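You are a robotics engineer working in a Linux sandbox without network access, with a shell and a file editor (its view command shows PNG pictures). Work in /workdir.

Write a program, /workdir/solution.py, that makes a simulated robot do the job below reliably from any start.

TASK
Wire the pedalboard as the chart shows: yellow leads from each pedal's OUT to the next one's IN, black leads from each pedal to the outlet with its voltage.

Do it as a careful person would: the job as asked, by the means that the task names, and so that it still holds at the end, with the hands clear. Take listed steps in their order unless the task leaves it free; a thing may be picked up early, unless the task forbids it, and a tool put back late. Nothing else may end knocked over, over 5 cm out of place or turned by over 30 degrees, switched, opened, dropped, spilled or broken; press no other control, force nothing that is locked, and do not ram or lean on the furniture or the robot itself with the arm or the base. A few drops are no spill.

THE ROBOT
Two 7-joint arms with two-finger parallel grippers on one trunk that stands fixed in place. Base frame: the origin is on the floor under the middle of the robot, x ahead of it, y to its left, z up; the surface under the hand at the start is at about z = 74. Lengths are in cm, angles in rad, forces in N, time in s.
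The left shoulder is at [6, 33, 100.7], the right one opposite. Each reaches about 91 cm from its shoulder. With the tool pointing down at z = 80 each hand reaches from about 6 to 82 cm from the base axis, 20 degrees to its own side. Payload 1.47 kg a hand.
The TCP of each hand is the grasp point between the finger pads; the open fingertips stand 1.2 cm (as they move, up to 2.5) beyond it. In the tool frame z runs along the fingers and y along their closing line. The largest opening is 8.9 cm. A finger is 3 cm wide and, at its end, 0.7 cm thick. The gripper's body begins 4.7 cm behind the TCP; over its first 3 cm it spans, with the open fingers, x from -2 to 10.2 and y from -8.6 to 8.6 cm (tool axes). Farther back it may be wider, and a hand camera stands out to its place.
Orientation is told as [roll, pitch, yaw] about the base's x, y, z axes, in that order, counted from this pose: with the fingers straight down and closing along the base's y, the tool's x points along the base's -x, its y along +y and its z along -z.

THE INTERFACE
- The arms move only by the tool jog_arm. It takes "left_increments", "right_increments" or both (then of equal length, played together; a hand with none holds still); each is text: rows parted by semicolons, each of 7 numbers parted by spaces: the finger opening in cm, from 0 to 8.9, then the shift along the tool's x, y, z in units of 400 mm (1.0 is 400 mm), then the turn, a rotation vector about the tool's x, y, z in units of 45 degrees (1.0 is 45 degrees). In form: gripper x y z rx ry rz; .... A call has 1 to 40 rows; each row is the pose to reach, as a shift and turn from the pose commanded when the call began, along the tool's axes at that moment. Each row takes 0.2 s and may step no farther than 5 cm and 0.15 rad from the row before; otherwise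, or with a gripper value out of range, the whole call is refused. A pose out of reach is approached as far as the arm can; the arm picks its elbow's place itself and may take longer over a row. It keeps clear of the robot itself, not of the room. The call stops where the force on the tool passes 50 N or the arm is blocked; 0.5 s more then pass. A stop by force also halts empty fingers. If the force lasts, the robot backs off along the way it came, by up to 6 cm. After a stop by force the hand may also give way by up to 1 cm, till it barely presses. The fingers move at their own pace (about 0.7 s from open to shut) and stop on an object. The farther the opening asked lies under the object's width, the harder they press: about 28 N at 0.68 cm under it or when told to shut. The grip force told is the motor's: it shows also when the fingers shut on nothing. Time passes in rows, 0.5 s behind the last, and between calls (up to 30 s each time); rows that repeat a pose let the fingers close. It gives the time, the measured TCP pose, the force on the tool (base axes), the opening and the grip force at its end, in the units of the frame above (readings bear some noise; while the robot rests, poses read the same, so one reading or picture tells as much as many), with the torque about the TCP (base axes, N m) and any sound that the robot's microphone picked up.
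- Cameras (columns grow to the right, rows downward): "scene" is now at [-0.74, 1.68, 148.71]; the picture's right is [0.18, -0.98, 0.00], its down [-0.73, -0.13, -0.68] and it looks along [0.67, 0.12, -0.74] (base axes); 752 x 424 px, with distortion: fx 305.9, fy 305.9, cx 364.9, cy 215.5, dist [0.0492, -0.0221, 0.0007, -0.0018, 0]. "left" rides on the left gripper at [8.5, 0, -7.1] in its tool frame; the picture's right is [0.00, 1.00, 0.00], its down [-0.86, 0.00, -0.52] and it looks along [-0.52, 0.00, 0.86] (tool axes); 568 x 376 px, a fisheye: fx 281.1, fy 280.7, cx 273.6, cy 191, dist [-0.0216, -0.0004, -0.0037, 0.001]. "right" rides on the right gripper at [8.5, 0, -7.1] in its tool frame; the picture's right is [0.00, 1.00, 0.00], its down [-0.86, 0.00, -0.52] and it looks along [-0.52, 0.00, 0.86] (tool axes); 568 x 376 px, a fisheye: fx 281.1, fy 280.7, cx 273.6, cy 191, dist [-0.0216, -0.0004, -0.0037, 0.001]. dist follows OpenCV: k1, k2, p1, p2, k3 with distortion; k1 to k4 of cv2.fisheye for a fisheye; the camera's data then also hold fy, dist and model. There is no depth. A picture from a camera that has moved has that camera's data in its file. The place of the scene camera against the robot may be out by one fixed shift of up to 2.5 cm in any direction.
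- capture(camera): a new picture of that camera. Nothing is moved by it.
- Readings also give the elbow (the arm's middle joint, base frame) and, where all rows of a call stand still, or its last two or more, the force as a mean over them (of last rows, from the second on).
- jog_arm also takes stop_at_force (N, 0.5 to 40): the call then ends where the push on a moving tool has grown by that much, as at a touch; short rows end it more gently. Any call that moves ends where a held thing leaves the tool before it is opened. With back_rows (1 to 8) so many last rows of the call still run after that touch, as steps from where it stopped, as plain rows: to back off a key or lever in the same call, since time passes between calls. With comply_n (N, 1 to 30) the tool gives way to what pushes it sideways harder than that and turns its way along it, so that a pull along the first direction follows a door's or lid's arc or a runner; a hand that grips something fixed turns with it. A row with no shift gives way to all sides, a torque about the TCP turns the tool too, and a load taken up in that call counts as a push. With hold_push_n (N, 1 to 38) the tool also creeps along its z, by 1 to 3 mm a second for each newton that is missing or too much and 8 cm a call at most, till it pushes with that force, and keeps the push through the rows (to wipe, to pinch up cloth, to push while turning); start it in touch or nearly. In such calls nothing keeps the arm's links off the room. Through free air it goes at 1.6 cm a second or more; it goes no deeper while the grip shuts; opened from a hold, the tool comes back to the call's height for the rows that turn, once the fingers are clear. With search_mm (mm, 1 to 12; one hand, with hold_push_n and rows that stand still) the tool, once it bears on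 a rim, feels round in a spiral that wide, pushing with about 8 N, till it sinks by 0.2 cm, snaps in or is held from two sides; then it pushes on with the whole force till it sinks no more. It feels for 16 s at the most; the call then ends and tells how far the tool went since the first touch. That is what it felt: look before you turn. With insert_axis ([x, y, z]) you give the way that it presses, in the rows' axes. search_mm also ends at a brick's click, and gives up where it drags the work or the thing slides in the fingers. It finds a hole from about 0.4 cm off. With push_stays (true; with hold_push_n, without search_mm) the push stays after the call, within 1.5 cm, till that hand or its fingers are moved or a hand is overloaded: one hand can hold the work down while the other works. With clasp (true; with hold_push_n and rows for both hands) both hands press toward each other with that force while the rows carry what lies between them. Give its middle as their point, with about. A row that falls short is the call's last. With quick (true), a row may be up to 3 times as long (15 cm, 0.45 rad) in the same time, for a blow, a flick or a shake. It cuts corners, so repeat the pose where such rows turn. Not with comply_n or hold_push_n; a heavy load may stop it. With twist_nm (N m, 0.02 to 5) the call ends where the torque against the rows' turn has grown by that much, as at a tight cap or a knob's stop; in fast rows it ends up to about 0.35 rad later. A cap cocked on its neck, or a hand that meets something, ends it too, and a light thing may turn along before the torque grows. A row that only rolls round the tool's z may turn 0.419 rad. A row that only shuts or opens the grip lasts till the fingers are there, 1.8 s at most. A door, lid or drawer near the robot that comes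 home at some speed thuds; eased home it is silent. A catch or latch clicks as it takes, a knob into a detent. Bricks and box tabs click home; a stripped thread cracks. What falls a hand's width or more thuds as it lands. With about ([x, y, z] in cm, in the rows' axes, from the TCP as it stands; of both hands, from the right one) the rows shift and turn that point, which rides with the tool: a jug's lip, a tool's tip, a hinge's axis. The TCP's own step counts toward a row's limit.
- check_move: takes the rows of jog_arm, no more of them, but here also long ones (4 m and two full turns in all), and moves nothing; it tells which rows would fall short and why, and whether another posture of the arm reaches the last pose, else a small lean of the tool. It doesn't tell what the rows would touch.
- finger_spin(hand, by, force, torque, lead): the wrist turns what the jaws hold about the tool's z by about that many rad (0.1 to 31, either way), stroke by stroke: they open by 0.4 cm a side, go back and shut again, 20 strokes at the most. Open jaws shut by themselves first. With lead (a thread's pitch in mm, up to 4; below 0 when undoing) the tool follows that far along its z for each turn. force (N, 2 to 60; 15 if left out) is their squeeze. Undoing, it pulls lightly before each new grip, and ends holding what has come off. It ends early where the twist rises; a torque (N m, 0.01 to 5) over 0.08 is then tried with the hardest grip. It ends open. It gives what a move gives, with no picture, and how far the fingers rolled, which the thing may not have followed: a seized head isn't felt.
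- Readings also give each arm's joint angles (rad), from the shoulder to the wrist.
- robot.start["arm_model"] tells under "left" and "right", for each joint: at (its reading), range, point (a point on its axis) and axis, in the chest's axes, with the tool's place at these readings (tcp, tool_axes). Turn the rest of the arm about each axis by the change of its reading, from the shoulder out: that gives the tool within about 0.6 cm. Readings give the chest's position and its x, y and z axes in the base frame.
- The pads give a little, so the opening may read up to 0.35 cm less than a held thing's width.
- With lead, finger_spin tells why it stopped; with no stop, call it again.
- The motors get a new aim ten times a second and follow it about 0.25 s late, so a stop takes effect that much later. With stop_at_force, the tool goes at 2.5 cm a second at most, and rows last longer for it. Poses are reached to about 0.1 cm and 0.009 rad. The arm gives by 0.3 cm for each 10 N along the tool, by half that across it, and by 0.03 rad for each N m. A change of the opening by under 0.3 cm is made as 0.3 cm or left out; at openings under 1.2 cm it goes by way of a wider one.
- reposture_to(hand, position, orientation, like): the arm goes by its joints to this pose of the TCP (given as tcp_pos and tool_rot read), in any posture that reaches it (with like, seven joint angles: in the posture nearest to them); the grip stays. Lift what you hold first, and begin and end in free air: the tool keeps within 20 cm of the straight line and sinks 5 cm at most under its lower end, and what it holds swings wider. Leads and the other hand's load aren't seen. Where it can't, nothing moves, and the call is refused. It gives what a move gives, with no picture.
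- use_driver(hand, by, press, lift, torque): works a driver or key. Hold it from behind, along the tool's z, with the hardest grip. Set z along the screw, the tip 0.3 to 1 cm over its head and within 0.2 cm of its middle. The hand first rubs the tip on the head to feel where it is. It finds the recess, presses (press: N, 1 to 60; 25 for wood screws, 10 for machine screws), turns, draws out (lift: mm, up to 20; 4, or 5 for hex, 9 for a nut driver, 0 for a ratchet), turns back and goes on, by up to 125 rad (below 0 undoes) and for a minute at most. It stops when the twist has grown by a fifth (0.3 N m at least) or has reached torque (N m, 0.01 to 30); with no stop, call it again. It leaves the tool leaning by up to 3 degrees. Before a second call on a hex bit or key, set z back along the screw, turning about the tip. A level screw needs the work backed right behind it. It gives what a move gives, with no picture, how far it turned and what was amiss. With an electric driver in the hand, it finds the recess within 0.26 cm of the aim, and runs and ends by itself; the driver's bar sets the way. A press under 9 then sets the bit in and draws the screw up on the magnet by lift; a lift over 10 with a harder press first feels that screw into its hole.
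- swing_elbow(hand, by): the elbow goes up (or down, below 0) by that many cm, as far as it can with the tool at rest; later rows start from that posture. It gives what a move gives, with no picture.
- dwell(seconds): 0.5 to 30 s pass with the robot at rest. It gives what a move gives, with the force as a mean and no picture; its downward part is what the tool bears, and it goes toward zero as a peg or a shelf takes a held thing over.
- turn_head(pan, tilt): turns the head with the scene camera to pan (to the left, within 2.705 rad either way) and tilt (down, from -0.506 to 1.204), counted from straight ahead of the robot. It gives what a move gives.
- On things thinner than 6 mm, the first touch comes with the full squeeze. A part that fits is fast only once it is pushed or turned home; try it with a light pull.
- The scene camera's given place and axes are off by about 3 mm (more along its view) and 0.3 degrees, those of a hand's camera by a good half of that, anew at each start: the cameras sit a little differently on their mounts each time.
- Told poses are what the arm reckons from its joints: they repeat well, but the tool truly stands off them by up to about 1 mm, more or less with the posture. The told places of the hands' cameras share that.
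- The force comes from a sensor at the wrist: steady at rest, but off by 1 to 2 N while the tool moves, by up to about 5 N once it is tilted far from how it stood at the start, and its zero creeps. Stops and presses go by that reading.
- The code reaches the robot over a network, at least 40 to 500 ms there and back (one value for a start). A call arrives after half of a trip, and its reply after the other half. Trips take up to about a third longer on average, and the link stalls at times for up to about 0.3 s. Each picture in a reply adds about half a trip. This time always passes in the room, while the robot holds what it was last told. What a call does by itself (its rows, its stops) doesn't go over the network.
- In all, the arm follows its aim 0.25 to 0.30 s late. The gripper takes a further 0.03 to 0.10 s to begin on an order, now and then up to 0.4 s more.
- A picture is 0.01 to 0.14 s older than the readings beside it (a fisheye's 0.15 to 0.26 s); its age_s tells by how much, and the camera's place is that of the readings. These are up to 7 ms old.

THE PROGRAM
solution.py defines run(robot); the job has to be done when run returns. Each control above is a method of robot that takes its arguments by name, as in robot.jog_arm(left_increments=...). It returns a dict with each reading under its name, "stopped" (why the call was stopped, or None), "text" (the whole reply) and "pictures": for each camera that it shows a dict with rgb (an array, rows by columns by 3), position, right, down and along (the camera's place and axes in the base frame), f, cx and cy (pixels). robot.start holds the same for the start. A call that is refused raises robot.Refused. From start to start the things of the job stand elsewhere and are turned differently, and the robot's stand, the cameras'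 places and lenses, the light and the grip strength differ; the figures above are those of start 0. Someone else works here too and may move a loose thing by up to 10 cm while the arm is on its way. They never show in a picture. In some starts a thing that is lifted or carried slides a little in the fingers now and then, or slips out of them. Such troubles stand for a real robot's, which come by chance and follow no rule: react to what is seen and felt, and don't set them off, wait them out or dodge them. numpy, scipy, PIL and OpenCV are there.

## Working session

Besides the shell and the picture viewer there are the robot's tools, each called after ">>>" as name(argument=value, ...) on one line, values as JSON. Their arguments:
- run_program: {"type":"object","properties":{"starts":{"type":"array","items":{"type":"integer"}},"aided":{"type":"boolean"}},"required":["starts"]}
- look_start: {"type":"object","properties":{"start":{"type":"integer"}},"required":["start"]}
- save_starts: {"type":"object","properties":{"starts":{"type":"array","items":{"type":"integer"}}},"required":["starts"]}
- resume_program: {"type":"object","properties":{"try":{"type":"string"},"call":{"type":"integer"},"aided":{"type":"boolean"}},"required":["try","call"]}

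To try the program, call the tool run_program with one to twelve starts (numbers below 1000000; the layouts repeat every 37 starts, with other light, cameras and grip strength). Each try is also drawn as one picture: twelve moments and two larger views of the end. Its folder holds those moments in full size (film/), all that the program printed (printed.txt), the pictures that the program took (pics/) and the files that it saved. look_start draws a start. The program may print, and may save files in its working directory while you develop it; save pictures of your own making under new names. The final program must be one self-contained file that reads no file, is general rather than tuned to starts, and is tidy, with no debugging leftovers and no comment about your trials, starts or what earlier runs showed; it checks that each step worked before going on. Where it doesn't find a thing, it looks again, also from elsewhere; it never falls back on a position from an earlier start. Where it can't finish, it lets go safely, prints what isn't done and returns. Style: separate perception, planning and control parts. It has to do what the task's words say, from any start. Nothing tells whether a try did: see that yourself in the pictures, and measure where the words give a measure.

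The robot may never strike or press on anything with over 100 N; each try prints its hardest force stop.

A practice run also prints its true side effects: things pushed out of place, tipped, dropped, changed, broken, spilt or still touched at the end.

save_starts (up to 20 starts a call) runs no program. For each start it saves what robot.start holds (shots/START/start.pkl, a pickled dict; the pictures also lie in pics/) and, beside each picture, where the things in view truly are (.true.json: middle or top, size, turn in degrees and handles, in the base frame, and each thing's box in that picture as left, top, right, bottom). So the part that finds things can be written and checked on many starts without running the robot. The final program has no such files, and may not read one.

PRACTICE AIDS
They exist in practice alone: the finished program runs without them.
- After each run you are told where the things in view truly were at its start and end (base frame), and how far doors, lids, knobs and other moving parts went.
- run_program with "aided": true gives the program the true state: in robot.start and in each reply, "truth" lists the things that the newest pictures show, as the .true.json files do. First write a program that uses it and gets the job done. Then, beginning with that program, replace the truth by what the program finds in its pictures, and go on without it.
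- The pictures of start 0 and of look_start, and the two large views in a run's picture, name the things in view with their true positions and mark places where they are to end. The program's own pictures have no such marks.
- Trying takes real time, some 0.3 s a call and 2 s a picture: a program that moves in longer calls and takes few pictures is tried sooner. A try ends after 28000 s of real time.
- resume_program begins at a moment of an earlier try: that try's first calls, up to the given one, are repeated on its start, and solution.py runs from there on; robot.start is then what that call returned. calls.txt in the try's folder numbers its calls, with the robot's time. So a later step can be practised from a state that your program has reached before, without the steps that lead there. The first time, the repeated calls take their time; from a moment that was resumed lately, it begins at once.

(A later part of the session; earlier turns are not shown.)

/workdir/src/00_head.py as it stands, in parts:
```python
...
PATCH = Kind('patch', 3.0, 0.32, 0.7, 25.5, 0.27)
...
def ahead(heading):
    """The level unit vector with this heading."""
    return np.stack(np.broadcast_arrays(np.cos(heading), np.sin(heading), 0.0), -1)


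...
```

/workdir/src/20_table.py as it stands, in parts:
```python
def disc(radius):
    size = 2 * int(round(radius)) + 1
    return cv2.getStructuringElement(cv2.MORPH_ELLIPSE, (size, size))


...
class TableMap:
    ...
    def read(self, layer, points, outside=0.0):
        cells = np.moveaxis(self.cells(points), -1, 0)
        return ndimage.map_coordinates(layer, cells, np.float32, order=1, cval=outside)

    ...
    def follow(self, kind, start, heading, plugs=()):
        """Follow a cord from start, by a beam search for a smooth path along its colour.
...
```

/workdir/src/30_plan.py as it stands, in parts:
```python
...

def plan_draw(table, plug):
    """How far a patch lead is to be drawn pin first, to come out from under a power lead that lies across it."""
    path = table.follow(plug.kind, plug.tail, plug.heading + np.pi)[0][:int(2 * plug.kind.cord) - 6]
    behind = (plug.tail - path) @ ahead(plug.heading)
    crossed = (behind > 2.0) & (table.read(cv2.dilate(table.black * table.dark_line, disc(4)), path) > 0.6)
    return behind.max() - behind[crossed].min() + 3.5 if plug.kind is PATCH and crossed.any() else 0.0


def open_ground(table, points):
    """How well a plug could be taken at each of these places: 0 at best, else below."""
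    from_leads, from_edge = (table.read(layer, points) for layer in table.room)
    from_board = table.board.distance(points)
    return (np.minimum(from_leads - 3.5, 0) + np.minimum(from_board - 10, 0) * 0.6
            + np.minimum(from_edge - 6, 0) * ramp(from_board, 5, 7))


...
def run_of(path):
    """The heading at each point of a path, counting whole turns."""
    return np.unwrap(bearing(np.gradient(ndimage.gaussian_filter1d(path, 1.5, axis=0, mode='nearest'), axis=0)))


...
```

```bash
cd /workdir && cat src/10_view.py src/20_table.py
```

```text
# ------------------------------------------------------------------ perception


def box_corners(xs, ys, zs):
    return np.array(list(itertools.product(xs, ys, zs)), float)


def box_edges(corners, count=12):
    """Points on all lines between the corners, as a fisheye bends them."""
    share = np.linspace(0, 1, count)[:, None]
    return np.concatenate([a + share * (b - a) for a, b in itertools.combinations(corners, 2)])


class View:
    """One picture of a hand camera that sits setback behind its told place, with the hand's pose at the time."""

    def __init__(self, picture, tcp, axes, gap, setback=0.0):
        self.rgb = np.asarray(picture['rgb'], np.float32)
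        self.tcp, self.axes, self.gap, self.setback = tcp, axes, gap, setback
        u, _, vt = np.linalg.svd(np.array([picture['right'], picture['down'], picture['along']], float).T)
        self.rotation = u @ vt
        self.position = np.array(picture['position'], float) - setback * self.rotation[:, 2]
        self.focal = np.array([picture['f'], picture.get('fy', picture['f'])])
        self.centre = np.array([picture['cx'], picture['cy']])
        self.dist = np.array(picture['dist'], float)

    def _lens(self, theta):
        k, t2 = self.dist, theta * theta
        return 1 + t2 * (k[0] + t2 * (k[1] + t2 * (k[2] + t2 * k[3])))

    def project(self, points):
        q = (points - self.position) @ self.rotation
        off = np.hypot(q[..., 0], q[..., 1]) + 1e-9
        theta = np.minimum(np.arctan2(off, q[..., 2]), 1.5)
        return q[..., :2] * (theta * self._lens(theta) / off)[..., None] * self.focal + self.centre

    def flatten(self, points, z):
        """Where these points seem to lie on the level plane at z."""
        way = points - self.position
        return self.position + way * ((z - self.position[2]) / way[..., 2])[..., None]

    def sample(self, points, image=None):
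        pixels = self.project(points).astype(np.float32)
        return cv2.remap(self.rgb if image is None else image, pixels[..., 0], pixels[..., 1], cv2.INTER_LINEAR)

    def open_pixels(self):
        """The part of the picture inside the lens's circle that the gripper leaves free."""
        rows, columns = np.indices(self.rgb.shape[:2])
        free = (np.hypot(columns - self.centre[0], rows - self.centre[1]) < 1.0 * self.focal[0]).astype(np.uint8)
        half = self.gap / 2
        tip = FINGER_REACH - 1.3 * (max(self.gap - 3.0, 0.0) / (WIDE - 3.0)) ** 2
        parts = [box_corners((-2, 2.8), (-6, 6), (-7, -4.7))]
        for side in (-1, 1):
            parts.append(box_corners((-PAD_HALF, PAD_HALF), (side * half, side * (half + 1.3)), (tip - 4.2, tip)))
            parts.append(np.concatenate([
                box_corners((-1.3, 1.3), (side * half, side * (half + 1.9)), (tip - 3.9,)),
                box_corners((-1.3, 1.3), (side * half * 0.5, side * (half * 0.8 + 4.8)), (tip - 6.3, -6))]))
        for corners in parts:
            pixels = self.project(self.tcp + box_edges(corners, 4) @ self.axes.T)
            cv2.fillConvexPoly(free, cv2.convexHull(np.round(pixels).astype(np.int32)), 0)
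        return cv2.erode(free, np.ones((11, 11), np.uint8), borderValue=0).astype(np.float32)


def level_grid(x0, x1, y0, y1, z, scale):
    xs, ys = np.arange(x0, x1, 1 / scale), np.arange(y0, y1, 1 / scale)
    return np.stack(np.broadcast_arrays(xs[:, None], ys[None, :], z), -1)


def case_colours(rgb):
    """For each pedal, where this image has the colour of its case."""
    hue, saturation, value = cv2.split(cv2.cvtColor(rgb / 255, cv2.COLOR_RGB2HSV))
    return [(abs((hue - pedal[3] + 180) % 360 - 180) < spread) & (saturation > least) & (value > 0.12)
            for pedal, spread, least in zip(PEDALS, (12, 30, 18, 25), (0.62, 0.35, 0.62, 0.35))]


def spot_board(views):
    """The board's rough pose from the colours of the pedals' tops, or None."""
    scale = 2
    grid = level_grid(30, 105, -50, 70, TABLE_Z + PEDAL_RISE, scale)
    cases = np.any([case_colours(view.sample(grid)) for view in views], axis=0).astype(np.float32)
    cases = [cv2.blur(case, (9 * scale + 1, 12 * scale + 1)) for case in cases]
    best, board = 1.2, None
    for heading in np.radians(np.arange(-30, 31, 1.5)):
        total = 0
        for case, pedal in zip(cases, PEDALS):
            dx, dy, _ = Board(0, 0, heading).point(5.5, pedal[2]) * scale
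            total = total + cv2.warpAffine(case, np.float32([[1, 0, -dy], [0, 1, -dx]]), case.shape[::-1])
        total = cv2.GaussianBlur(total, (0, 0), 1.5)
        cell = np.unravel_index(total.argmax(), total.shape)
        if total[cell] > best:
            best, board = total[cell], Board(*grid[cell][:2], heading)
    return board


def pedal_outline(middle, camera_u, camera_v):
    """Places on a pedal's outline as seen from there: u, v, rise and the way out."""
    places = []
    for v in middle + np.linspace(-3.2, 3.2, 5):
        places += [(0.0, v, PEDAL_RISE if camera_u > 0 else BOARD_RISE, -1, 0), (PEDAL_DEPTH, v, PEDAL_RISE, 1, 0)]
    for side in (-1, 1):
        if side * (camera_v - middle) < PEDAL_HALF:
            places += [(u, middle + side * PEDAL_HALF, PEDAL_RISE, 0, side) for u in (1.0, 1.8, 7.0, 8.5, 10.0)]
    return places


def shows_moved(view, board):
    """Whether this view shows the pedals' colours beyond one side of where the board's pose has them."""
    free, out, sides = view.open_pixels(), np.array([[1.0], [2.0]]), {}
    for k, pedal in enumerate(PEDALS):
        u, v, rise, du, dv = np.transpose(pedal_outline(pedal[2], *board.local(view.position)))
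        points = board.point(u + du * out, v + dv * out, rise)
        stray = case_colours(view.sample(points))[k]
        for row, column in np.argwhere(view.sample(points, free) > 0.99):
            sides.setdefault((du[column], dv[column]), []).append(stray[row, column])
    return any(len(side) >= 6 and np.mean(side) > 0.2 for side in sides.values())


def find_edges(view, board, radius):
    """Where each pedal's colour ends: the places on the outlines, each with how far out the edge shows."""
    steps = np.arange(-radius - 0.6, radius + 0.6, 0.02)
    out, along = np.meshgrid(steps, np.linspace(-0.6, 0.6, 9))
    frame, edges = np.ones(view.rgb.shape[:2], np.float32), []
    for _, _, middle, hue in PEDALS:
        colour = view.rgb @ np.float32(np.cos(np.radians(hue - np.array([0, 120, 240]))) / 1.5)
        for u, v, rise, du, dv in pedal_outline(middle, *board.local(view.position)):
            strip = board.point(u + du * out + dv * along, v + dv * out + du * along, rise)
            profile = np.percentile(view.sample(strip, colour), 65, axis=0)
            shown = ndimage.minimum_filter1d(view.sample(strip, frame).min(0) > 0.99, 41) & (abs(steps) < radius)
            drop = -12.5 * ndimage.gaussian_filter1d(profile, 5, order=1) * shown
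            inside = ndimage.uniform_filter1d(profile, 25, origin=12)[drop.argmax()]
            if inside > 8 and drop.max() > max(6, 0.3 * inside):
                edges.append((u, v, rise, du, dv, steps[drop.argmax()]))
    return np.reshape(edges, (-1, 6)).T


def fit_board(view, board):
    """The board's pose and the camera's setback that fit the pedals' outlines, given a rough pose; else None."""
    for radius in (2.5, 0.8):
        u, v, rise, du, dv, out = find_edges(view, board, radius)
        if len(out) < 5:
            return None
        camera_u, camera_v = board.local(view.position)
        outward = np.outer(du, ahead(board.heading)) + np.outer(dv, ahead(board.heading + np.pi / 2))
        slope = (du * (u - camera_u) + dv * (v - camera_v)) / (view.position[2] - TABLE_Z - rise)
        effect = np.c_[du, dv, dv * u - du * v, (outward + np.outer(slope, UP)) @ view.rotation[:, 2]]
        fit = least_squares(lambda q: np.r_[(effect @ q - out) / (1 + slope ** 2), q[2], 0.1 * q[3]], np.zeros(4),
                            loss='cauchy', f_scale=0.07, x_scale=[1, 1, 0.05, 1])
        board = Board(*board.point(*fit.x[:2])[:2], board.heading + fit.x[2])
    good = abs(fit.fun[:-2]) < 0.2
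    return (board, view.setback + fit.x[3]) if good[du != 0].sum() >= 3 and good[dv != 0].sum() >= 2 else None
def disc(radius):
    size = 2 * int(round(radius)) + 1
    return cv2.getStructuringElement(cv2.MORPH_ELLIPSE, (size, size))


def ramp(value, low, high):
    return np.clip((value - low) / (high - low), 0, 1)


def masked_blur(image, mask, sigma):
    """The image smoothed over the masked pixels alone, and carried on into the gaps between them."""
    total, weight = 0.0, 1e-12
    for scale, share in ((1, 1.0), (4, 0.02), (16, 1e-4)):
        small = [cv2.resize(layer, None, fx=1 / (2 * scale), fy=1 / (2 * scale), interpolation=cv2.INTER_AREA)
                 for layer in (image * mask, mask)]
        blurred = [cv2.resize(cv2.GaussianBlur(layer, (0, 0), sigma / 2), image.shape[::-1]) for layer in small]
        total, weight = total + share * blurred[0], weight + share * blurred[1]
    return total / weight


class TableMap:
    """What one view shows of the leads, laid flat at the height of a lying plug."""
    SCALE = 8
    Z = TABLE_Z + 0.55

    def __init__(self, view, board):
        self.view, self.board = view, board
        span = min(1.4 * (view.position[2] - TABLE_Z), 42)
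        self.grid = level_grid(*(view.position[:2, None] + [-span, span]).ravel(), self.Z, self.SCALE)
        self.origin = self.grid[0, 0]
        self.rgb = view.sample(self.grid)
        self.hidden = self._behind_board()
        self.seen = (view.sample(self.grid, view.open_pixels()) > 0.99) & (self.hidden == 0)
        self._classify()

    def cells(self, points):
        return (points[..., :2] - self.origin[:2]) * self.SCALE

    def read(self, layer, points, outside=0.0):
        cells = np.moveaxis(self.cells(points), -1, 0)
        return ndimage.map_coordinates(layer, cells, np.float32, order=1, cval=outside)

    def colour(self, kind):
        return self.yellow if kind is PATCH else self.black

    def barrel(self, kind):
        return self.yellow if kind is PATCH else self.glossy_black

    def _behind_board(self):
        corners = box_corners((-0.5, BOARD_DEPTH), (-BOARD_HALF - 0.1, BOARD_HALF + 0.1), (1.4, 3.0))
        cases = box_corners((-0.1, BOARD_DEPTH), (-BOARD_HALF + 1.2, BOARD_HALF - 1.2), (PEDAL_RISE + 0.2,))
        flat = self.view.flatten(self.board.point(*np.r_[corners, cases].T), self.Z)
        hidden = np.zeros(self.grid.shape[:2], np.uint8)
        cv2.fillConvexPoly(hidden, cv2.convexHull(np.round(self.cells(flat)[:, ::-1]).astype(np.int32)), 1)
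        return hidden

    def _find_top(self, blank):
        """The table top: the hull of the large blank patches."""
        _, labels, stats, _ = cv2.connectedComponentsWithStats(blank.astype(np.uint8))
        large = np.flatnonzero(stats[1:, cv2.CC_STAT_AREA] > 60 * self.SCALE ** 2) + 1
        top = np.zeros(blank.shape, np.uint8)
        if len(large):
            cv2.fillConvexPoly(top, cv2.convexHull(cv2.findNonZero(np.isin(labels, large).astype(np.uint8))), 1)
        return top > 0

    def _classify(self):
        """Split the picture into table top, yellow, black and bare metal, each from 0 to 1."""
        red, green, blue = cv2.split(cv2.GaussianBlur(self.rgb, (0, 0), 0.6))
        u, v = self.board.local(self.grid)
        tint = cv2.GaussianBlur((blue - red) / (blue + red + 20), (0, 0), 1.2)
        sure = self.seen & (u > -22) & (abs(v) < 42)
        usual_tint, usual_blue = (np.median(layer[sure if sure.sum() > 500 else self.seen]) for layer in (tint, blue))
        blank = self.seen & (tint > 0.35 * usual_tint) & (blue > 0.35 * usual_blue)
        blank = cv2.morphologyEx(blank.astype(np.uint8), cv2.MORPH_OPEN, disc(3))
        self.top = self._find_top(blank)
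        inner = (cv2.erode(blank, disc(2)) * self.top).astype(np.float32)
        light, warmth = (masked_blur(layer, inner, self.SCALE) + 1e-3 for layer in (green, red / (blue + 5)))

        on, bright = self.seen & self.top, green / light
        self.yellow = ramp(((red + green) / 2 - blue) / light, 0.0, 0.5) * on
        plain = ramp(self.yellow, 0.5, 0.1) * on
        grey = ramp(red / (blue + 5) / warmth, 1.1, 1.3) * plain
        self.black = ramp(bright, 0.78, 0.52) * plain
        self.metal = np.maximum(grey * ramp(bright, 0.62, 0.88), ramp(bright, 1.15, 1.35) * plain)
        self.pin = np.maximum(self.metal, 0.8 * np.maximum(grey, self.black))
        self.glossy_black = np.maximum(self.black, grey * ramp(bright, 1.0, 0.8))
        self.dark_line = ramp(cv2.morphologyEx(np.minimum(bright, 1), cv2.MORPH_BLACKHAT, disc(4)), 0.1, 0.28) * plain
        self.thing = np.maximum(self.yellow, np.maximum(self.black, self.metal))

    def _plug_score(self, kind, shoulders, headings):
        """How well a plug of this kind fits at each of these places, at most 1; its pin may be under the board."""
        way, side = ahead(headings), ahead(headings + np.pi / 2)

        def mean(layer, alongs, acrosses):
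            spots = np.array(list(itertools.product(alongs, acrosses)))
            points = shoulders[..., None, :] + spots[:, :1] * way[..., None, :] + spots[:, 1:] * side[..., None, :]
            return self.read(layer, points).mean(-1)

        colour, body = self.colour(kind), (-0.45, -1.0, -1.6, -2.2)
        barrel = mean(self.barrel(kind), body, (-kind.radius + 0.2, 0, kind.radius - 0.2))
        beside = mean(colour, body, (-kind.radius - 0.3, kind.radius + 0.3))
        shine, pins = (self.pin, np.linspace(0.5, 2.7, 5)) if kind is PATCH else (self.metal, (0.3, 0.5, 0.7))
        pin = mean(shine, pins, (-0.1, 0.1)) - 0.5 * mean(shine, pins, (-0.7, 0.7))
        pin += 0.4 * mean(self.hidden, pins, (0.0,))
        boot = mean(self.black, (-3.1, -3.4), (-0.08, 0.08)) - 0.6 * mean(self.black, (-3.3, -3.6), (-0.7, 0.7))
        front = mean(self.barrel(kind), (0.6, 0.85), (-0.45, 0, 0.45))
        fit = 0.3 * barrel - 0.2 * beside + 0.45 * np.minimum(pin / 0.65, 1) + 0.25 * boot - 0.15 * front
        return fit - 1.5 * np.maximum(0.75 - barrel, 0) - np.maximum(0.2 - pin, 0)

    def plugs(self, kind):
        """The loose plugs of this kind."""
        kernel = disc(0.75 * kind.radius * self.SCALE).astype(np.float32)
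        thick = cv2.filter2D(self.barrel(kind), -1, kernel / kernel.sum()) > 0.7
        middles = self.grid[::2, ::2][thick[::2, ::2]]
        if not len(middles):
            return []
        headings = np.radians(np.arange(0, 360, 10.0))
        shoulders = middles[:, None] + ahead(headings) * BARREL / 2
        scores = self._plug_score(kind, shoulders, np.broadcast_to(headings, shoulders.shape[:2]))
        turns, scores = scores.argmax(1), scores.max(1)
        found = []
        while scores.max() > 0.35:
            best = scores.argmax()
            plug = self._refine(kind, shoulders[best, turns[best]], headings[turns[best]])
            scores[np.linalg.norm(middles - middles[best], axis=1) < 1.0] = 0
            if plug.score > 0.5 and not any(plug.overlaps(other) for other in found):
                found.append(plug)
        return found

    def find_again(self, plug):
        """This plug as this view shows it, or None."""
        return next((other for other in self.plugs(plug.kind) if other.is_like(plug, 1.6)), None)

    def _refine(self, kind, shoulder, heading):
        middle = shoulder - ahead(heading) * BARREL / 2
        moves = box_corners(*[np.arange(-2, 3)] * 3)
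        for step in (0.16, 0.07):
            middles = middle + moves * [step, step, 0]
            headings = heading + moves[:, 2] * step / 2
            scores = self._plug_score(kind, middles + ahead(headings) * BARREL / 2, headings)
            weight = np.exp((scores - scores.max()) / 0.012)
            middle, heading = weight @ middles / weight.sum(), weight @ headings / weight.sum()
        middle = self.view.flatten(middle, TABLE_Z + kind.radius)
        return Plug(kind, middle + ahead(heading) * BARREL / 2, wrap(heading), scores.max(),
                    np.linalg.norm(middle - self.view.position))

    def crowding(self, centre, heading, inner, outer, shift):
        """The share of the strips beside this line, where the fingers land and close, that is not bare table."""
        acrosses = np.r_[np.linspace(inner, outer + shift, 7), -np.linspace(inner, outer - shift, 7)]
        spots = np.array(list(itertools.product(np.linspace(-PAD_HALF, PAD_HALF, 17), acrosses)))
        points = centre + spots[:, :1] * ahead(heading) + spots[:, 1:] * ahead(heading + np.pi / 2)
        return np.mean(self.read(self.thing, points) > 0.55)

    def cord_beside(self, kind, point, heading):
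        """The shift from this place onto the cord that runs by it with this heading, or None."""
        shifts = np.outer(np.linspace(-2.5, 2.5, 101), ahead(heading + np.pi / 2))
        stretch = point + np.outer(np.linspace(-0.8, 0.8, 9), ahead(heading))
        points = self.view.flatten(stretch + shifts[:, None], self.Z)
        cover = ndimage.gaussian_filter1d(self.read(self.colour(kind), points).mean(1), 3)
        best = np.argmax(cover - 0.15 * np.linalg.norm(shifts, axis=1))
        return shifts[best] if cover[best] > 0.3 else None

    def room(self):
        """For each cell, how far it is from the nearest lead and from the table's edge."""
        leads = cv2.morphologyEx((np.maximum(self.yellow, self.black) > 0.55).astype(np.uint8), cv2.MORPH_OPEN, disc(1))
        top = np.pad(self.top.astype(np.uint8), 1)
        return (cv2.distanceTransform(1 - leads, cv2.DIST_L2, 3) / self.SCALE,
                cv2.distanceTransform(top, cv2.DIST_L2, 3)[1:-1, 1:-1] / self.SCALE)

    def follow(self, kind, start, heading, plugs=()):
        """Follow a cord from start, by a beam search for a smooth path along its colour.

        Gives the path as far as the cord shows, and for each of the plugs the cost and the path of reaching it.
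        """
        step, turns = 0.5, np.linspace(-0.45, 0.45, 11)
        near_yellow = cv2.dilate(self.yellow, disc(2))
        dark = np.maximum(self.black, self.dark_line) * (1 - 0.5 * near_yellow)
        own, crossing = (self.yellow, self.black) if kind is PATCH else (dark, near_yellow)
        evidence = cv2.blur(np.maximum(own, 0.41 * crossing), (2, 2), anchor=(0, 0))
        misfit = np.where(self.seen & self.top, 1 - np.minimum(evidence / 0.75, 1), 0.45)
        shifts = np.linspace(-0.4, 0.4, 5)
        paths = (self.view.flatten(start, self.Z) + shifts[:, None] * ahead(heading + np.pi / 2))[:, None]
        headings, bends, costs = np.full(5, float(heading)), np.zeros(5), shifts ** 2
        shown, gain, reached = paths[2] + np.outer((0, step), ahead(heading)), 0.0, [(np.inf, None)] * len(plugs)
        for count in range(1, int(1.25 * kind.cord / step)):
            parents, bend = np.repeat(np.arange(len(costs)), len(turns)), np.tile(turns, len(costs))
            way = headings[parents] + bend
            ends = paths[parents, -1] + step * ahead(way)
            astray = self.read(misfit, ends, 0.45)
            cost = costs[parents] + astray + 2.0 * bend ** 2 + 2.0 * (bend - bends[parents]) ** 2
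            order, grain = np.argsort(cost), np.where(astray > 0.44, 2.0, 1.0)[:, None]
            keys = (np.round(np.c_[ends[:, :2] / 0.25, way / 0.15] / grain) * grain)[order] @ [1e7, 1e3, 1]
            kept = order[np.sort(np.unique(keys, return_index=True)[1])[:900]]
            paths = np.concatenate([paths[parents[kept]], ends[kept, None]], 1)
            headings, bends, costs = way[kept], bend[kept], cost[kept]
            if 0.35 * count - costs[0] > gain and count * step < 1.1 * kind.cord:
                shown, gain = paths[0], 0.35 * count - costs[0]
            for k, plug in enumerate(plugs):
                miss = np.linalg.norm(paths[:, -1, :2] - plug.tail[:2], axis=1)
                total = (costs + (miss / 0.6) ** 2 + (wrap(headings - plug.heading) / 0.6) ** 2
                         + ((count * step - kind.cord) / 3.5) ** 2)
                if total.min() < reached[k][0]:
                    reached[k] = total.min(), paths[total.argmin()]
        return shown, reached
```

```bash
cd /workdir && cat src/25_hand.py src/40_control.py dev/hooks.py dev/t_draw.py dev/util.py; ls dev
```

```text
@dataclass
class Held:
    """A plug in the fingers: where its shoulder sits in the tool frame, and the tilt that keeps it level."""
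    kind: Kind
    shoulder: np.ndarray
    tilt: float

    @property
    def way(self):
        return np.array([np.cos(self.tilt), 0.0, np.sin(self.tilt)])

    def pose_for(self, shoulder, heading):
        """The TCP pose that puts the plug's shoulder there."""
        pose = Pose(shoulder, heading, self.tilt)
        return pose.moved(-pose.axes @ self.shoulder)


def measure_held(view, held):
    """How far ahead of and beside its expected place the held plug shows, or None if it doesn't."""
    kind, scale = held.kind, 25
    steps = np.arange(-1.6, kind.pin + 1.8, 1 / scale)
    along, across = np.meshgrid(steps, np.arange(-1.6, 1.6, 1 / scale), indexing='ij')
    plane = held.shoulder + along[..., None] * held.way + across[..., None] * [0, 1, 0]
    red, green, blue = cv2.split(cv2.GaussianBlur(view.sample(view.tcp + plane @ view.axes.T), (0, 0), 1.0))
    tint = (blue - red) / (blue + red + 20)
    table_tint, light = (max(np.percentile(layer[along > 0.5], 60), 0.02) for layer in (tint, green))
    solid = np.maximum(ramp(tint / table_tint, 0.75, 0.35), ramp(green / light, 0.6, 0.4)).astype(np.float32)

    sight = (view.position - view.tcp) @ view.axes - held.shoulder
    slant = sight @ held.way / np.linalg.norm(np.cross(sight, held.way))
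    pin = np.hypot(np.maximum(along - kind.pin + kind.pin_radius, 0), across) < kind.pin_radius
    shape = pin | (np.hypot(np.maximum(along, 0) / slant, across) < kind.radius)
    depth = ndimage.distance_transform_edt(shape) - ndimage.distance_transform_edt(~shape)
    rim = (abs(depth) < 0.22 * scale) & (along > -0.2)
    inside, outside = rim & shape, rim & ~shape
    kernel = (inside / inside.sum() - outside / outside.sum()).astype(np.float32)
    match = cv2.matchTemplate(solid, kernel[scale:-scale, scale // 2:-(scale // 2)], cv2.TM_CCORR)
    row, column = ndimage.center_of_mass(np.maximum(match - 0.92 * match.max(), 1e-9))
    beside = (column - scale // 2) / scale

    strip = np.log(blue[:, abs(across[0] - beside) < 0.13].mean(1) + 0.15 * light)
    root = (row - scale) / scale - kind.pin_radius * slant
    edge = ndimage.gaussian_filter1d(strip, 0.08 * scale, order=1) * scale * (abs(steps - root + 0.2) < 0.75)
    if match.max() < 0.21 or edge.max() < 1.3:
        return None
    return np.average(steps, weights=np.maximum(edge - 0.6 * edge.max(), 0)) + kind.pin_radius * slant, beside


def shows_seated(view, board, socket, kind):
    """Whether this view from above shows a barrel standing out of the socket."""
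    u, v = np.meshgrid(np.linspace(-2.3, -1.5, 5), SOCKETS[socket] + np.linspace(-0.3, 0.3, 5))
    _, green, blue = np.median(view.sample(board.point(u, v, SOCKET_RISE)).reshape(-1, 3), 0)
    if kind is PATCH:
        return blue < 0.6 * green
    u, v = np.meshgrid(np.linspace(-6, -2, 9), SOCKETS[socket] + np.linspace(-4, 4, 17))
    return green < 0.62 * np.percentile(view.sample(board.point(u, v))[..., 1], 70) and blue > 0.6 * green
# --------------------------------------------------------------------- control


class Arm:
    """One arm with its gripper and its camera; what the robot hears goes into the shared set of sounds."""
    MOST_ROWS, MOST_TURN = 40, 0.14

    def __init__(self, robot, hand, sounds):
        self.robot, self.hand, self.sounds = robot, hand, sounds
        self.side = 1 if hand == 'left' else -1
        self.shoulder = np.array(robot.start['chest position']) + [6.0, 33.0 * self.side, 0.0]
        self.reading, self.opening = robot.start, WIDE
        self.turn = -np.pi * self.side
        self.sightings, self.setbacks = [0.0], [0.0]
        self.aim, self.rest = None, 0.0

    def read(self, name):
        return np.array(self.reading[f'{self.hand}_{name}'], float)

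    def listen(self, reply):
        self.sounds.update(sound for sound in ('snap', 'pop') if sound in str(reply.get('heard')))
        return reply

    @property
    def axes(self):
        return tool_axes(self.read('tool_rot'))

    @property
    def pose(self):
        """The measured pose; its heading counts whole turns of the wrist."""
        x = self.axes[:, 0]
        return Pose(self.read('tcp_pos'), self.turn + wrap(bearing(x) - self.turn), np.arcsin(x[2]))

    @property
    def gap(self):
        return float(self.read('finger_gap'))

    @property
    def stopped(self):
        return bool(self.reading.get('stopped'))

    @property
    def camera_bias(self):
        """How far to the side of the fingers' middle this camera shows the plugs held there."""
        return float(np.median(self.sightings))

    def look(self):
        picture = self.listen(self.robot.capture(camera=self.hand))['pictures'][self.hand]
        keep(self, picture)  #DEV
        return View(picture, self.read('tcp_pos'), self.axes, self.gap, np.median(self.setbacks))

    def play(self, targets, **options):
        """Play one row for each target (place, axes); True unless the call was stopped."""
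        at, axes = self.aim or (self.read('tcp_pos'), self.axes)
        rows = []
        for place, turned in targets:
            shift = axes.T @ (place - at) / 40
            turn = Rotation.from_matrix(axes.T @ turned).as_rotvec() / (np.pi / 4)
            rows.append(' '.join(f'{value:.6f}' for value in (self.opening, *shift, *turn)))
        self.reading = self.listen(self.robot.jog_arm(**{f'{self.hand}_increments': '; '.join(rows)}, **options))
        self.aim = None
        return not self.stopped

    def jog(self, poses, **options):
        """Play one row for each pose; True unless the call was stopped."""
        whole = self.play([(pose.at, pose.axes) for pose in poses], **options)
        at, heading = self.read('tcp_pos'), bearing(self.axes[:, 0])
        self.turn = min(poses, key=lambda p: np.linalg.norm(p.at - at) + 10 * abs(wrap(p.heading - heading))).heading
        told(self, 'jog', len(poses), poses[-1], options)  #DEV
        return whole

    def nudge(self, shift, turn=np.zeros(3), shares=(1.0, 1.0)):
        """Shift and turn the aim, which a loaded arm falls short of; True unless the call was stopped."""
        at, axes = self.aim or (self.read('tcp_pos'), self.axes)
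        aims = [(at + share * shift, Rotation.from_rotvec(share * turn).as_matrix() @ axes) for share in shares]
        if self.play(aims):
            self.aim = aims[-1]
        told(self, 'nudge', len(aims), Pose(aims[-1][0], 0.0), {})  #DEV
        return bool(self.aim)

    def relax(self):
        """Stop pushing, and stay in place."""
        if self.aim:
            self.jog([self.pose.moved(share * (self.aim[0] - self.pose.at)) for share in (0.5, 0.0, 0.0)])

    def move(self, *waypoints, opening=None, step=4.0, **options):
        """Go through the waypoints in straight lines; True if the last one was reached."""
        self.opening = self.opening if opening is None else opening
        poses, last = [], self.pose
        for goal in waypoints:
            turn = np.hypot(goal.heading - last.heading, goal.tilt - last.tilt)
            count = int(np.ceil(max(np.linalg.norm(goal.at - last.at) / step, turn / self.MOST_TURN, 1)))
            poses += [last.toward(goal, k / count) for k in range(1, count + 1)]
            last = goal
        for first in range(0, len(poses), self.MOST_ROWS):
            if not self.jog(poses[first:first + self.MOST_ROWS], **options):
                return False
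        return self.is_at(last)

    def is_at(self, pose, within=0.5):
        now = self.pose
        return np.linalg.norm(now.at - pose.at) < within and abs(now.heading - pose.heading) < 0.05

    def grip(self, opening):
        self.move(self.pose, opening=opening)

    def travel(self, pose):
        """Take the empty hand to a pose well above the table, with the elbow up and the wrist unwound."""
        azimuth = bearing(pose.at - self.shoulder)
        roll = np.clip(pose.heading - azimuth, -3.0, 3.0)
        like = [-self.side * azimuth, 0.3, 0.0, 2.0, 0.0, 0.7, self.side * roll]
        try:
            self.reading = self.listen(self.robot.reposture_to(
                hand=self.hand, position=pose.at.tolist(), like=like,
                orientation=[0.0, pose.tilt, float(wrap(pose.heading + np.pi))]))
        except self.robot.Refused as why:
            log('REFUSED', why); _CALLS[0] += 1  #DEV
            return self.move(pose)
        self.turn = pose.heading
        told(self, 'travel', 0, pose, {})  #DEV
        return self.is_at(pose)

    def settle(self, pose):
        """Take out what the last move left over, and note the force at rest."""
        for _ in range(2):
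            if np.linalg.norm(self.pose.at - pose.at) > 0.1:
                self.jog([pose])
        self.rest = self.read('force')

    def lower(self, pose, force=8.0):
        """Come down to the pose, feeling over the last stretch; gives how far above it the hand ended."""
        if self.pose.at[2] > pose.at[2] + 2.5:
            self.move(pose.moved(2.0 * UP), step=2.5)
        self.move(pose, step=0.5, stop_at_force=force)
        return self.pose.at[2] - pose.at[2]

    def come_round(self, pose, opening, run):
        """Bring the open fingers down to the pose, or so far ahead of it and then back; True if nothing bars them."""
        landing = pose.moved(run * ahead(pose.heading))
        self.move(landing.moved(5.0 * UP), landing.moved(2.0 * UP), opening=opening, step=2.5)
        if run:
            self.move(landing.moved(0.25 * UP), pose.moved(0.25 * UP), step=0.5, stop_at_force=6.0)
        return not self.stopped and self.lower(pose) < 0.3

    def withdraw(self):
        """Take the fingers straight up clear of the board, and open them wide there so that no cord stays caught."""
        pose = self.pose
        if pose.at[2] < TABLE_Z + CLEAR_RISE - 0.5:
            pose = pose.risen(CLEAR_RISE)
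            self.move(pose)
        if pose.at[2] < TABLE_Z + TRAVEL_RISE - 0.5:
            self.move(pose, within_reach(self.shoulder, pose.risen(TRAVEL_RISE)), opening=WIDE, step=2.5)

    def let_go(self, kind):
        self.grip(2 * kind.radius + 0.7)
        self.withdraw()

    def touch_down(self, pose):
        """Set the shut fingers gently down at this pose; True if something bears them there."""
        self.move(pose.moved(2.8 * UP), opening=0.0, step=2.5)
        if self.lower(pose.moved(0.5 * UP), 4.0) > 0.3:
            return False
        self.move(pose.moved(-0.7 * UP), step=0.12, stop_at_force=4.0)
        return self.stopped

    def press_down(self, backward):
        """Press with 25 to 35 N on what the fingers rest on, drawing a little backward, until relaxed."""
        way = 0.21 * (backward - ahead(self.pose.heading)) - UP
        return any(self.nudge(depth * way / np.linalg.norm(way), shares=(0.5, 1.0, 1.0)) for depth in (3.25, 2.6))

    def push_home(self, home, pin, most):
        """Push the plug on in small steps, straight and giving way to side loads, until it snaps in or sticks."""
        way = ahead(home.heading)
        for _ in range(16):
            force = self.read('force') - self.rest
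            push, short = -force @ way, (home.at - self.pose.at) @ way
            log('  PUSH', short, force, self.pose.tilt - home.tilt, self.pose.heading - home.heading, self.gap, 'other', np.array(self.reading[('left' if self.side < 0 else 'right') + '_force']))  #DEV
            if 'snap' in self.sounds or short < -0.8 or push > (most if short < pin - 0.35 else 14.0):
                break
            straighten = 0.7 * Rotation.from_matrix(home.axes @ self.axes.T).as_rotvec()
            if not self.nudge(0.4 * way + (force + push * way) / 22, straighten):
                break
        self.relax()
import pickle, time, os
np.set_printoptions(precision=2, suppress=True, linewidth=220)
_N = [0]; _T0 = time.time(); _CALLS=[0]; _CAP=4500
def log(*a):
    a = [f'{x:.2f}' if isinstance(x, (float, np.floating)) else x for x in a]
    print(*a, file=open('log.txt', 'a'))
def keep(arm, picture):
    _CALLS[0]+=1
    p = dict(picture); p['cam'] = arm.hand
    p['state'] = {k: v for k, v in arm.reading.items() if k not in ('pictures', 'arm_model')}
    pickle.dump(p, open(f'shot{_N[0]:03d}.pkl', 'wb')); log(f'  [shot {_N[0]} call {_CALLS[0]}]'); _N[0] += 1
def told(arm, what, n, goal, options):
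    _CALLS[0]+=1
    if time.time()-_T0>_CAP: raise SystemError('dev cap')
    r = arm.reading; p = arm.pose
    extra = [l[:110] for l in r['text'].splitlines() if 'heard' in l or 'went since' in l]
    log(f'  {_CALLS[0]} {arm.hand[0]} {what}{n} t{r["t"]:.0f} r{time.time()-_T0:.0f}', p.at, 'err', p.at - goal.at, f'h{p.heading:.2f}/{goal.heading:.2f} tilt{p.tilt:.3f}',
        'F', arm.read('force').round(1), 'gap', arm.gap, 'q', arm.read('joint angles').round(1), ','.join(options), (r['stopped'] or '')[:90], *extra)
def log_state(J):
    st = dict(call=_CALLS[0], board=(J.board.x, J.board.y, J.board.heading), taken=sorted(J.taken), snapped=sorted(J.snapped), sides={k: float(v) for k, v in J.mate_sides.items()}, parked=sorted(J.parked), order=[(CHART.index(l), round(float(v), 1)) for l, v in J.order.items()],
              by={CHART.index(l): [(p.kind.name, p.shoulder.round(2).tolist(), round(float(p.heading), 3)) for p in b] for l, b in J.bystanders.items()},
              misses=[(p.kind.name, p.shoulder.round(2).tolist(), round(float(p.heading), 3)) for p in J.misses],
              arms={h: (float(a.turn), float(a.opening), [round(float(x), 3) for x in a.sightings], [round(float(x), 3) for x in a.setbacks]) for h, a in J.arms.items()})
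    st['board'] = tuple(map(float, st['board']))
    print(repr(st), file=open('states.txt', 'a'))
def restore(robot, st):
    J = Job(robot); _CALLS[0] = st['call']
    J.board = Board(*st['board']); J.taken = set(st['taken']); J.snapped = set(st['snapped']); J.parked = set(st['parked'])
    J.order = {CHART[i]: v for i, v in st['order']} if 'order' in st else plan_order(J.board, [])
    J.mate_sides = dict(st.get('sides', {}))
    mk = lambda k, s, h: Plug(PATCH if k == 'patch' else POWER, np.array(s), h, 1.0)
    for i, b in st.get('by', {}).items(): J.bystanders[CHART[i]] = [mk(*p) for p in b]
    J.misses = [mk(*p) for p in st.get('misses', [])]
    for h, (turn, opening, sightings, setbacks) in st['arms'].items():
        a = J.arms[h]; a.turn, a.opening, a.sightings, a.setbacks = turn, opening, sightings, setbacks
    return J
from dev.util import *
import re,os
ims=[];n=0
for d in sorted(glob.glob('runs/02[4-9]_start*')):
    last=None
    for l in open(d+'/log.txt'):
        m=re.match(r'\s*\[shot (\d+)',l)
        if m: last=int(m[1])
        if l.startswith('BOARD ['): x,y,h=map(float,l[7:l.index("]")].split()); b=Board(x,y,h/100)
        if l.startswith('LINK'): patch='OUT' in l.split(')')[0]; att=int(re.search(r'attempt (\d+)',l)[1])
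        m=re.match(r'FIRST \d+ \[(.*?)\]',l)
        if m and patch and att==0:
            try: t=TableMap(shot(os.path.basename(d),last),b)
            except Exception as e: continue
            at=b.point(*map(float,m[1].split())); p=min(t.plugs(PATCH),key=lambda p:np.linalg.norm(p.middle-at)); dr=plan_draw(t,p); n+=1
            if dr:
                im=show(t); drawplug(im,t,p); x,y=pt(t,p.along(-6)); im=np.ascontiguousarray(up(cv2.copyMakeBorder(im,200,200,200,200,0)[y+100:y+300,x+80:x+320]))
                cv2.putText(im,f'{d[6:8]}s{d[14:]} {dr:.1f}',(2,12),0,0.45,(255,0,0),1); ims.append(im)
print(n,len(ims)); save('v/a.png',mont(ims,6))
import sys,pickle,glob,json,time,types
sys.path.insert(0,'/workdir')
from mont import mont,save
for f in sorted(glob.glob('/workdir/src/*.py')): exec(compile(open(f).read(),f,'exec'))
np.set_printoptions(precision=2,suppress=True,linewidth=200)
def mkview(p):
    st=p['state']; h=p['cam']
    return View(p,np.array(st[h+'_tcp_pos']),tool_axes(st[h+'_tool_rot']),st[h+'_finger_gap'])
def shots(d): return pickle.load(open(f'/workdir/runs/{d}/shots.pkl','rb'))
def truth(s):
    th={}
    for c in ['scene','left','right']:
        for t in json.load(open(f'/workdir/shots/{s%37}/pics/000_{c}.true.json'))['things']: th[(t['name'],tuple(t['centre']))]=t
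    return list(th.values())
def show(m,layers=False):
    im=m.rgb.copy(); im[~m.seen]*=0.4
    if layers: im=np.dstack([np.maximum(m.yellow,m.metal),np.maximum(np.maximum(m.yellow,m.metal),0.15*m.top),np.maximum(m.black,m.metal)])*255
    return np.ascontiguousarray(im.astype(np.uint8))
def pt(m,p): return tuple(int(round(v)) for v in m.cells(np.asarray(p))[::-1])
def drawplug(im,m,p,col=(255,0,0)):
    s=ahead(p.heading+np.pi/2)*(p.kind.radius+0.3)
    cv2.polylines(im,[np.array([pt(m,q) for q in (p.along(-2.6)+s,p.shoulder+s,p.along(p.kind.pin+0.5),p.shoulder-s,p.along(-2.6)-s)])],True,col,1)
def up(im): return np.ascontiguousarray(im[::-1,::-1])
def shot(d,i): return mkview(pickle.load(open(f'/workdir/runs/{d}/shot{i:03d}.pkl','rb')))
def nshots(d): return len(glob.glob(f'/workdir/runs/{d}/shot[0-9]*.pkl'))
def allshots(d): return [shot(d,i) for i in range(nshots(d))]
def tilt_of(v): return np.arcsin(v.axes[2,0])
base.py
cam.py
e1.py
e10.py
e11.py
e12.py
e13.py
e14.py
e15.py
e2.py
e3.py
e4.py
e5.py
e6.py
e7.py
e8.py
e9.py
eps.py
fit.py
hl.py
hl.sh
hl_util.py
hooks.py
lint.py
ln.sh
rays_patch.txt
rough.py
t_b48.py
t_boards.py
t_c.py
t_con.py
t_draw.py
t_e.py
t_e2.py
t_e3.py
t_end.py
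t_ev.py
t_f2.py
t_f4.py
t_first.py
t_fit.py
t_fit2.py
t_g.py
t_held.py
t_hold2.py
t_hold3.py
t_hook.py
t_lab.py
t_lay.py
t_lift.py
t_m.py
t_mate.py
t_mm.py
t_ord.py
t_p.py
t_plan.py
t_plug.py
t_q.py
t_reg.py
t_ri.py
t_s.py
t_sock.py
t_stat.py
t_tug.py
t_u.py
t_x.py
t_z.py
util.py
vshots.py
```

View /workdir/v/a.png

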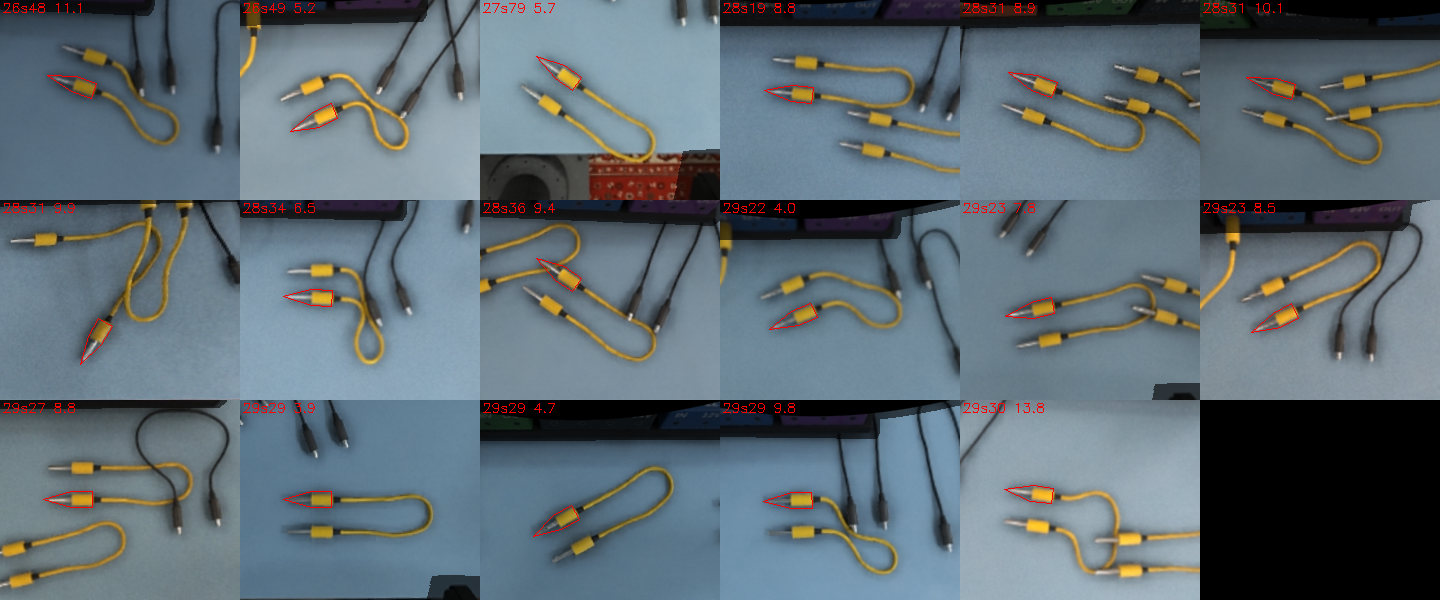

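```bash
cd /workdir && python - <<'E'
s=open('src/30_plan.py').read()
old=s[s.index('def plan_draw'):s.index('def open_ground')]
new='''def plan_draw(table, plug):
    """How far a patch lead is to be drawn pin first, to come out from under a power lead that lies across it."""
    path = table.follow(plug.kind, plug.tail, plug.heading + np.pi)[0][:int(2 * plug.kind.cord) - 6]
    behind, side = (plug.tail - path) @ ahead(plug.heading), ahead(run_of(path) + np.pi / 2)
    black = cv2.dilate(table.black * table.dark_line, disc(7))
    crossed = (behind > 2.0) & np.all([table.read(black, path + out * side) > 0.6 for out in (-1.7, 0, 1.7)], axis=0)
    return behind.max() - behind[crossed].min() + 3.5 if plug.kind is PATCH and crossed.any() else 0.0


'''
open('src/30_plan.py','w').write(s.replace(old,new))
E
python -m dev.t_draw
```

```text
61 1
```

```bash
cd /workdir && python dev/hl.py 029_start27 | sed -E 's/RUNIN \[[^g]*//' | cut -c1-330 | head -40; cat dev/e15.py; cat runs/029_start27/states.txt | cut -c1-140 | head -12
```

```text
 #0c3 ORDER 6 [('FUZZ OUT', 21), ('DELAY OUT', -12), ('PHASER OUT'
== FUZZ OUT, PHASER IN
 a0 #3c11 F3(-21,20) l H0.00 g1.40:2.26 g1.40:2.31 SNAP
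 a1 #7c45 M(-18,26)h1.8 1/24  l H0.00 g1.40:2.40 g1.40:2.40 SNAP
== DELAY OUT, REVERB IN
 a0 #11c80 F4(-11,-12) r H0.00 g1.40:2.17 THUD@89 g1.40:2.16 SNAP
 a1 #15c115 M(-21,-4)h1.8 3/-10 M(-18,-3)h1.8 4/8 M(-21,-4)h1.8 2/-10 M(-18,-3)h1.8 4/-12  nograsp TUG(-17,-7>-16,-5)
 a2 #20c137 M(-17,-1)h1.9 4/-2 M(-1,-19)h3.0 20/-5 M(-17,-1)h1.9 3/-1 M(-17,-1)h1.9 5/-3  nograsp TUG(-16,-4>-12,0)
 a3 #25c159 M(-22,-2)h2.3 6/-4 M(-22,-2)h2.3 2/-1 M(-22,-2)h2.3 8/-6 M(-22,-2)h2.3 6/-4  nograsp TUG(-20,-5>-19,-24)
 a4 #30c182 M(-22,-26)h-2.4 3/-2 M(-22,-26)h-2.4 4/20  r H0.00 g1.40:2.11 g1.40:2.00 SNAP
== PHASER OUT, DELAY IN
 a0 #35c218 F1(-21,-26)notwin l H0.00 g1.40:2.30 SETDOWN [-15. -1.]
 a1 #40c241 F1(-17,-6)notwin l H0.20 g1.40:NO
 a2 #43c254 F1(-19,-10)notwin l H0.19 g1.37:NO
 a3 #46c267 F1(-20,-11)notwin l H0.17 g1.40:NO
 a4 #49c280 F1(-20,-14)notwin l H0.19 g1.40:NO
 a5 #52c293 F1(-20,-13)notwin l H0.25 g1.37:NO
 a6 #55c306 F1(-20,-13)notwin l H0.21 g1.37:NO
 a7 #58c319 F1(-20,-13)notwin l TUG(-19,-14>-20,-19)
 a8 #60c333 F1(-21,-18)notwin l H0.23 g1.37:NO
 a9 #63c346 F1(-20,-16)notwin l H0.23 g1.40:NO
 a10 #66c359 F1(-21,-15)notwin l H0.24 g1.37:NO
 a11 #69c372 F1(-20,-14)notwin l TUG(-17,-12>-21,-6)
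 a12 #71c384 F1(-20,-13)notwin l TUG(-14,-11>-14,-16)
 a13 #73c396 F1(-20,-19)notwin l H0.29 g1.37:NO
 a14 #76c409 F1(-20,-19)notwin l H0.27 g1.37:NO
 a15 #79c422 F1(-20,-19)notwin l TUG(-18,-20>-14,-24)
== FUZZ 9V, POWER 9V
 a0 #81c436 F4(-13,28) l H0.00 g1.20:2.10 hoist LANDING [-19. -4.] g1.20:1.98 SNAP
 a1 #85c473 M(-17,-5)h-2.0 4/21  l H0.00 g1.20:2.22 g1.20:2.10 SNAP
== REVERB 24V, POWER 24V
 a0 #89c506 F2(-17,-36) r H0.00 g1.20:2.11 g1.20:1.99 SNAP
 a1 #93c537 M(-21,-42)h-2.4 3/22  r H0.00 g1.20:2.14 g1.20:2.00 SNAP
== PHASER 18V, POWER 18V
 a0 #97c571 F2(-17,42) l H0.00 g1.20:2.15 g1.20:2.15 SNAP
 a1 #101c604 M(-20,36)h2.0 5/20  l H0.00 g1.20:2.05 g1.20:2.08 SNAP
== DELAY 12V, POWER 12V
 a0 #105c639
 a1 #113c657
 a2 #121c677
def run(robot):
    J=Job(robot)
    if not J.find_board(): log('NO BOARD'); return
    for u,v in ((-21,17.2),(-16,29),(-16,-29),(-21,-17.2)):
        log('SURVEY',u,v); J.survey(u,v)
{'call': 9, 'board': (68.09895772434903, 13.491724011455574, 0.002322826389825257), 'taken': [], 'snapped': [], 'sides': {}, 'parked': ['rig
{'call': 43, 'board': (68.03808057936322, 13.260619824421912, 0.003987565853310402), 'taken': ['PHASER IN'], 'snapped': ['PHASER IN'], 'side
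{'call': 78, 'board': (68.04864983711511, 13.18385979024025, 0.0030816677928734073), 'taken': ['FUZZ OUT', 'PHASER IN'], 'snapped': ['FUZZ O
{'call': 78, 'board': (68.04864983711511, 13.18385979024025, 0.0030816677928734073), 'taken': ['FUZZ OUT', 'PHASER IN'], 'snapped': ['FUZZ O
{'call': 113, 'board': (67.97092268778505, 13.250073861310387, 0.00101090620978729), 'taken': ['DELAY OUT', 'FUZZ OUT', 'PHASER IN'], 'snapp
{'call': 134, 'board': (67.97092268778505, 13.250073861310387, 0.00101090620978729), 'taken': ['DELAY OUT', 'FUZZ OUT', 'PHASER IN'], 'snapp
{'call': 156, 'board': (67.97092268778505, 13.250073861310387, 0.00101090620978729), 'taken': ['DELAY OUT', 'FUZZ OUT', 'PHASER IN'], 'snapp
{'call': 179, 'board': (67.97092268778505, 13.250073861310387, 0.00101090620978729), 'taken': ['DELAY OUT', 'FUZZ OUT', 'PHASER IN'], 'snapp
{'call': 215, 'board': (67.95473592865967, 13.367169558251632, 0.0015220324456291319), 'taken': ['DELAY OUT', 'FUZZ OUT', 'PHASER IN', 'REVE
{'call': 215, 'board': (67.95473592865967, 13.367169558251632, 0.0015220324456291319), 'taken': ['DELAY OUT', 'FUZZ OUT', 'PHASER IN', 'REVE
{'call': 238, 'board': (68.05233557248175, 13.45916077549268, 0.0009199773060323998), 'taken': ['DELAY OUT', 'FUZZ OUT', 'PHASER IN', 'REVER
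{'call': 252, 'board': (68.05233557248175, 13.45916077549268, 0.0009199773060323998), 'taken': ['DELAY OUT', 'FUZZ OUT', 'PHASER IN', 'REVER
```

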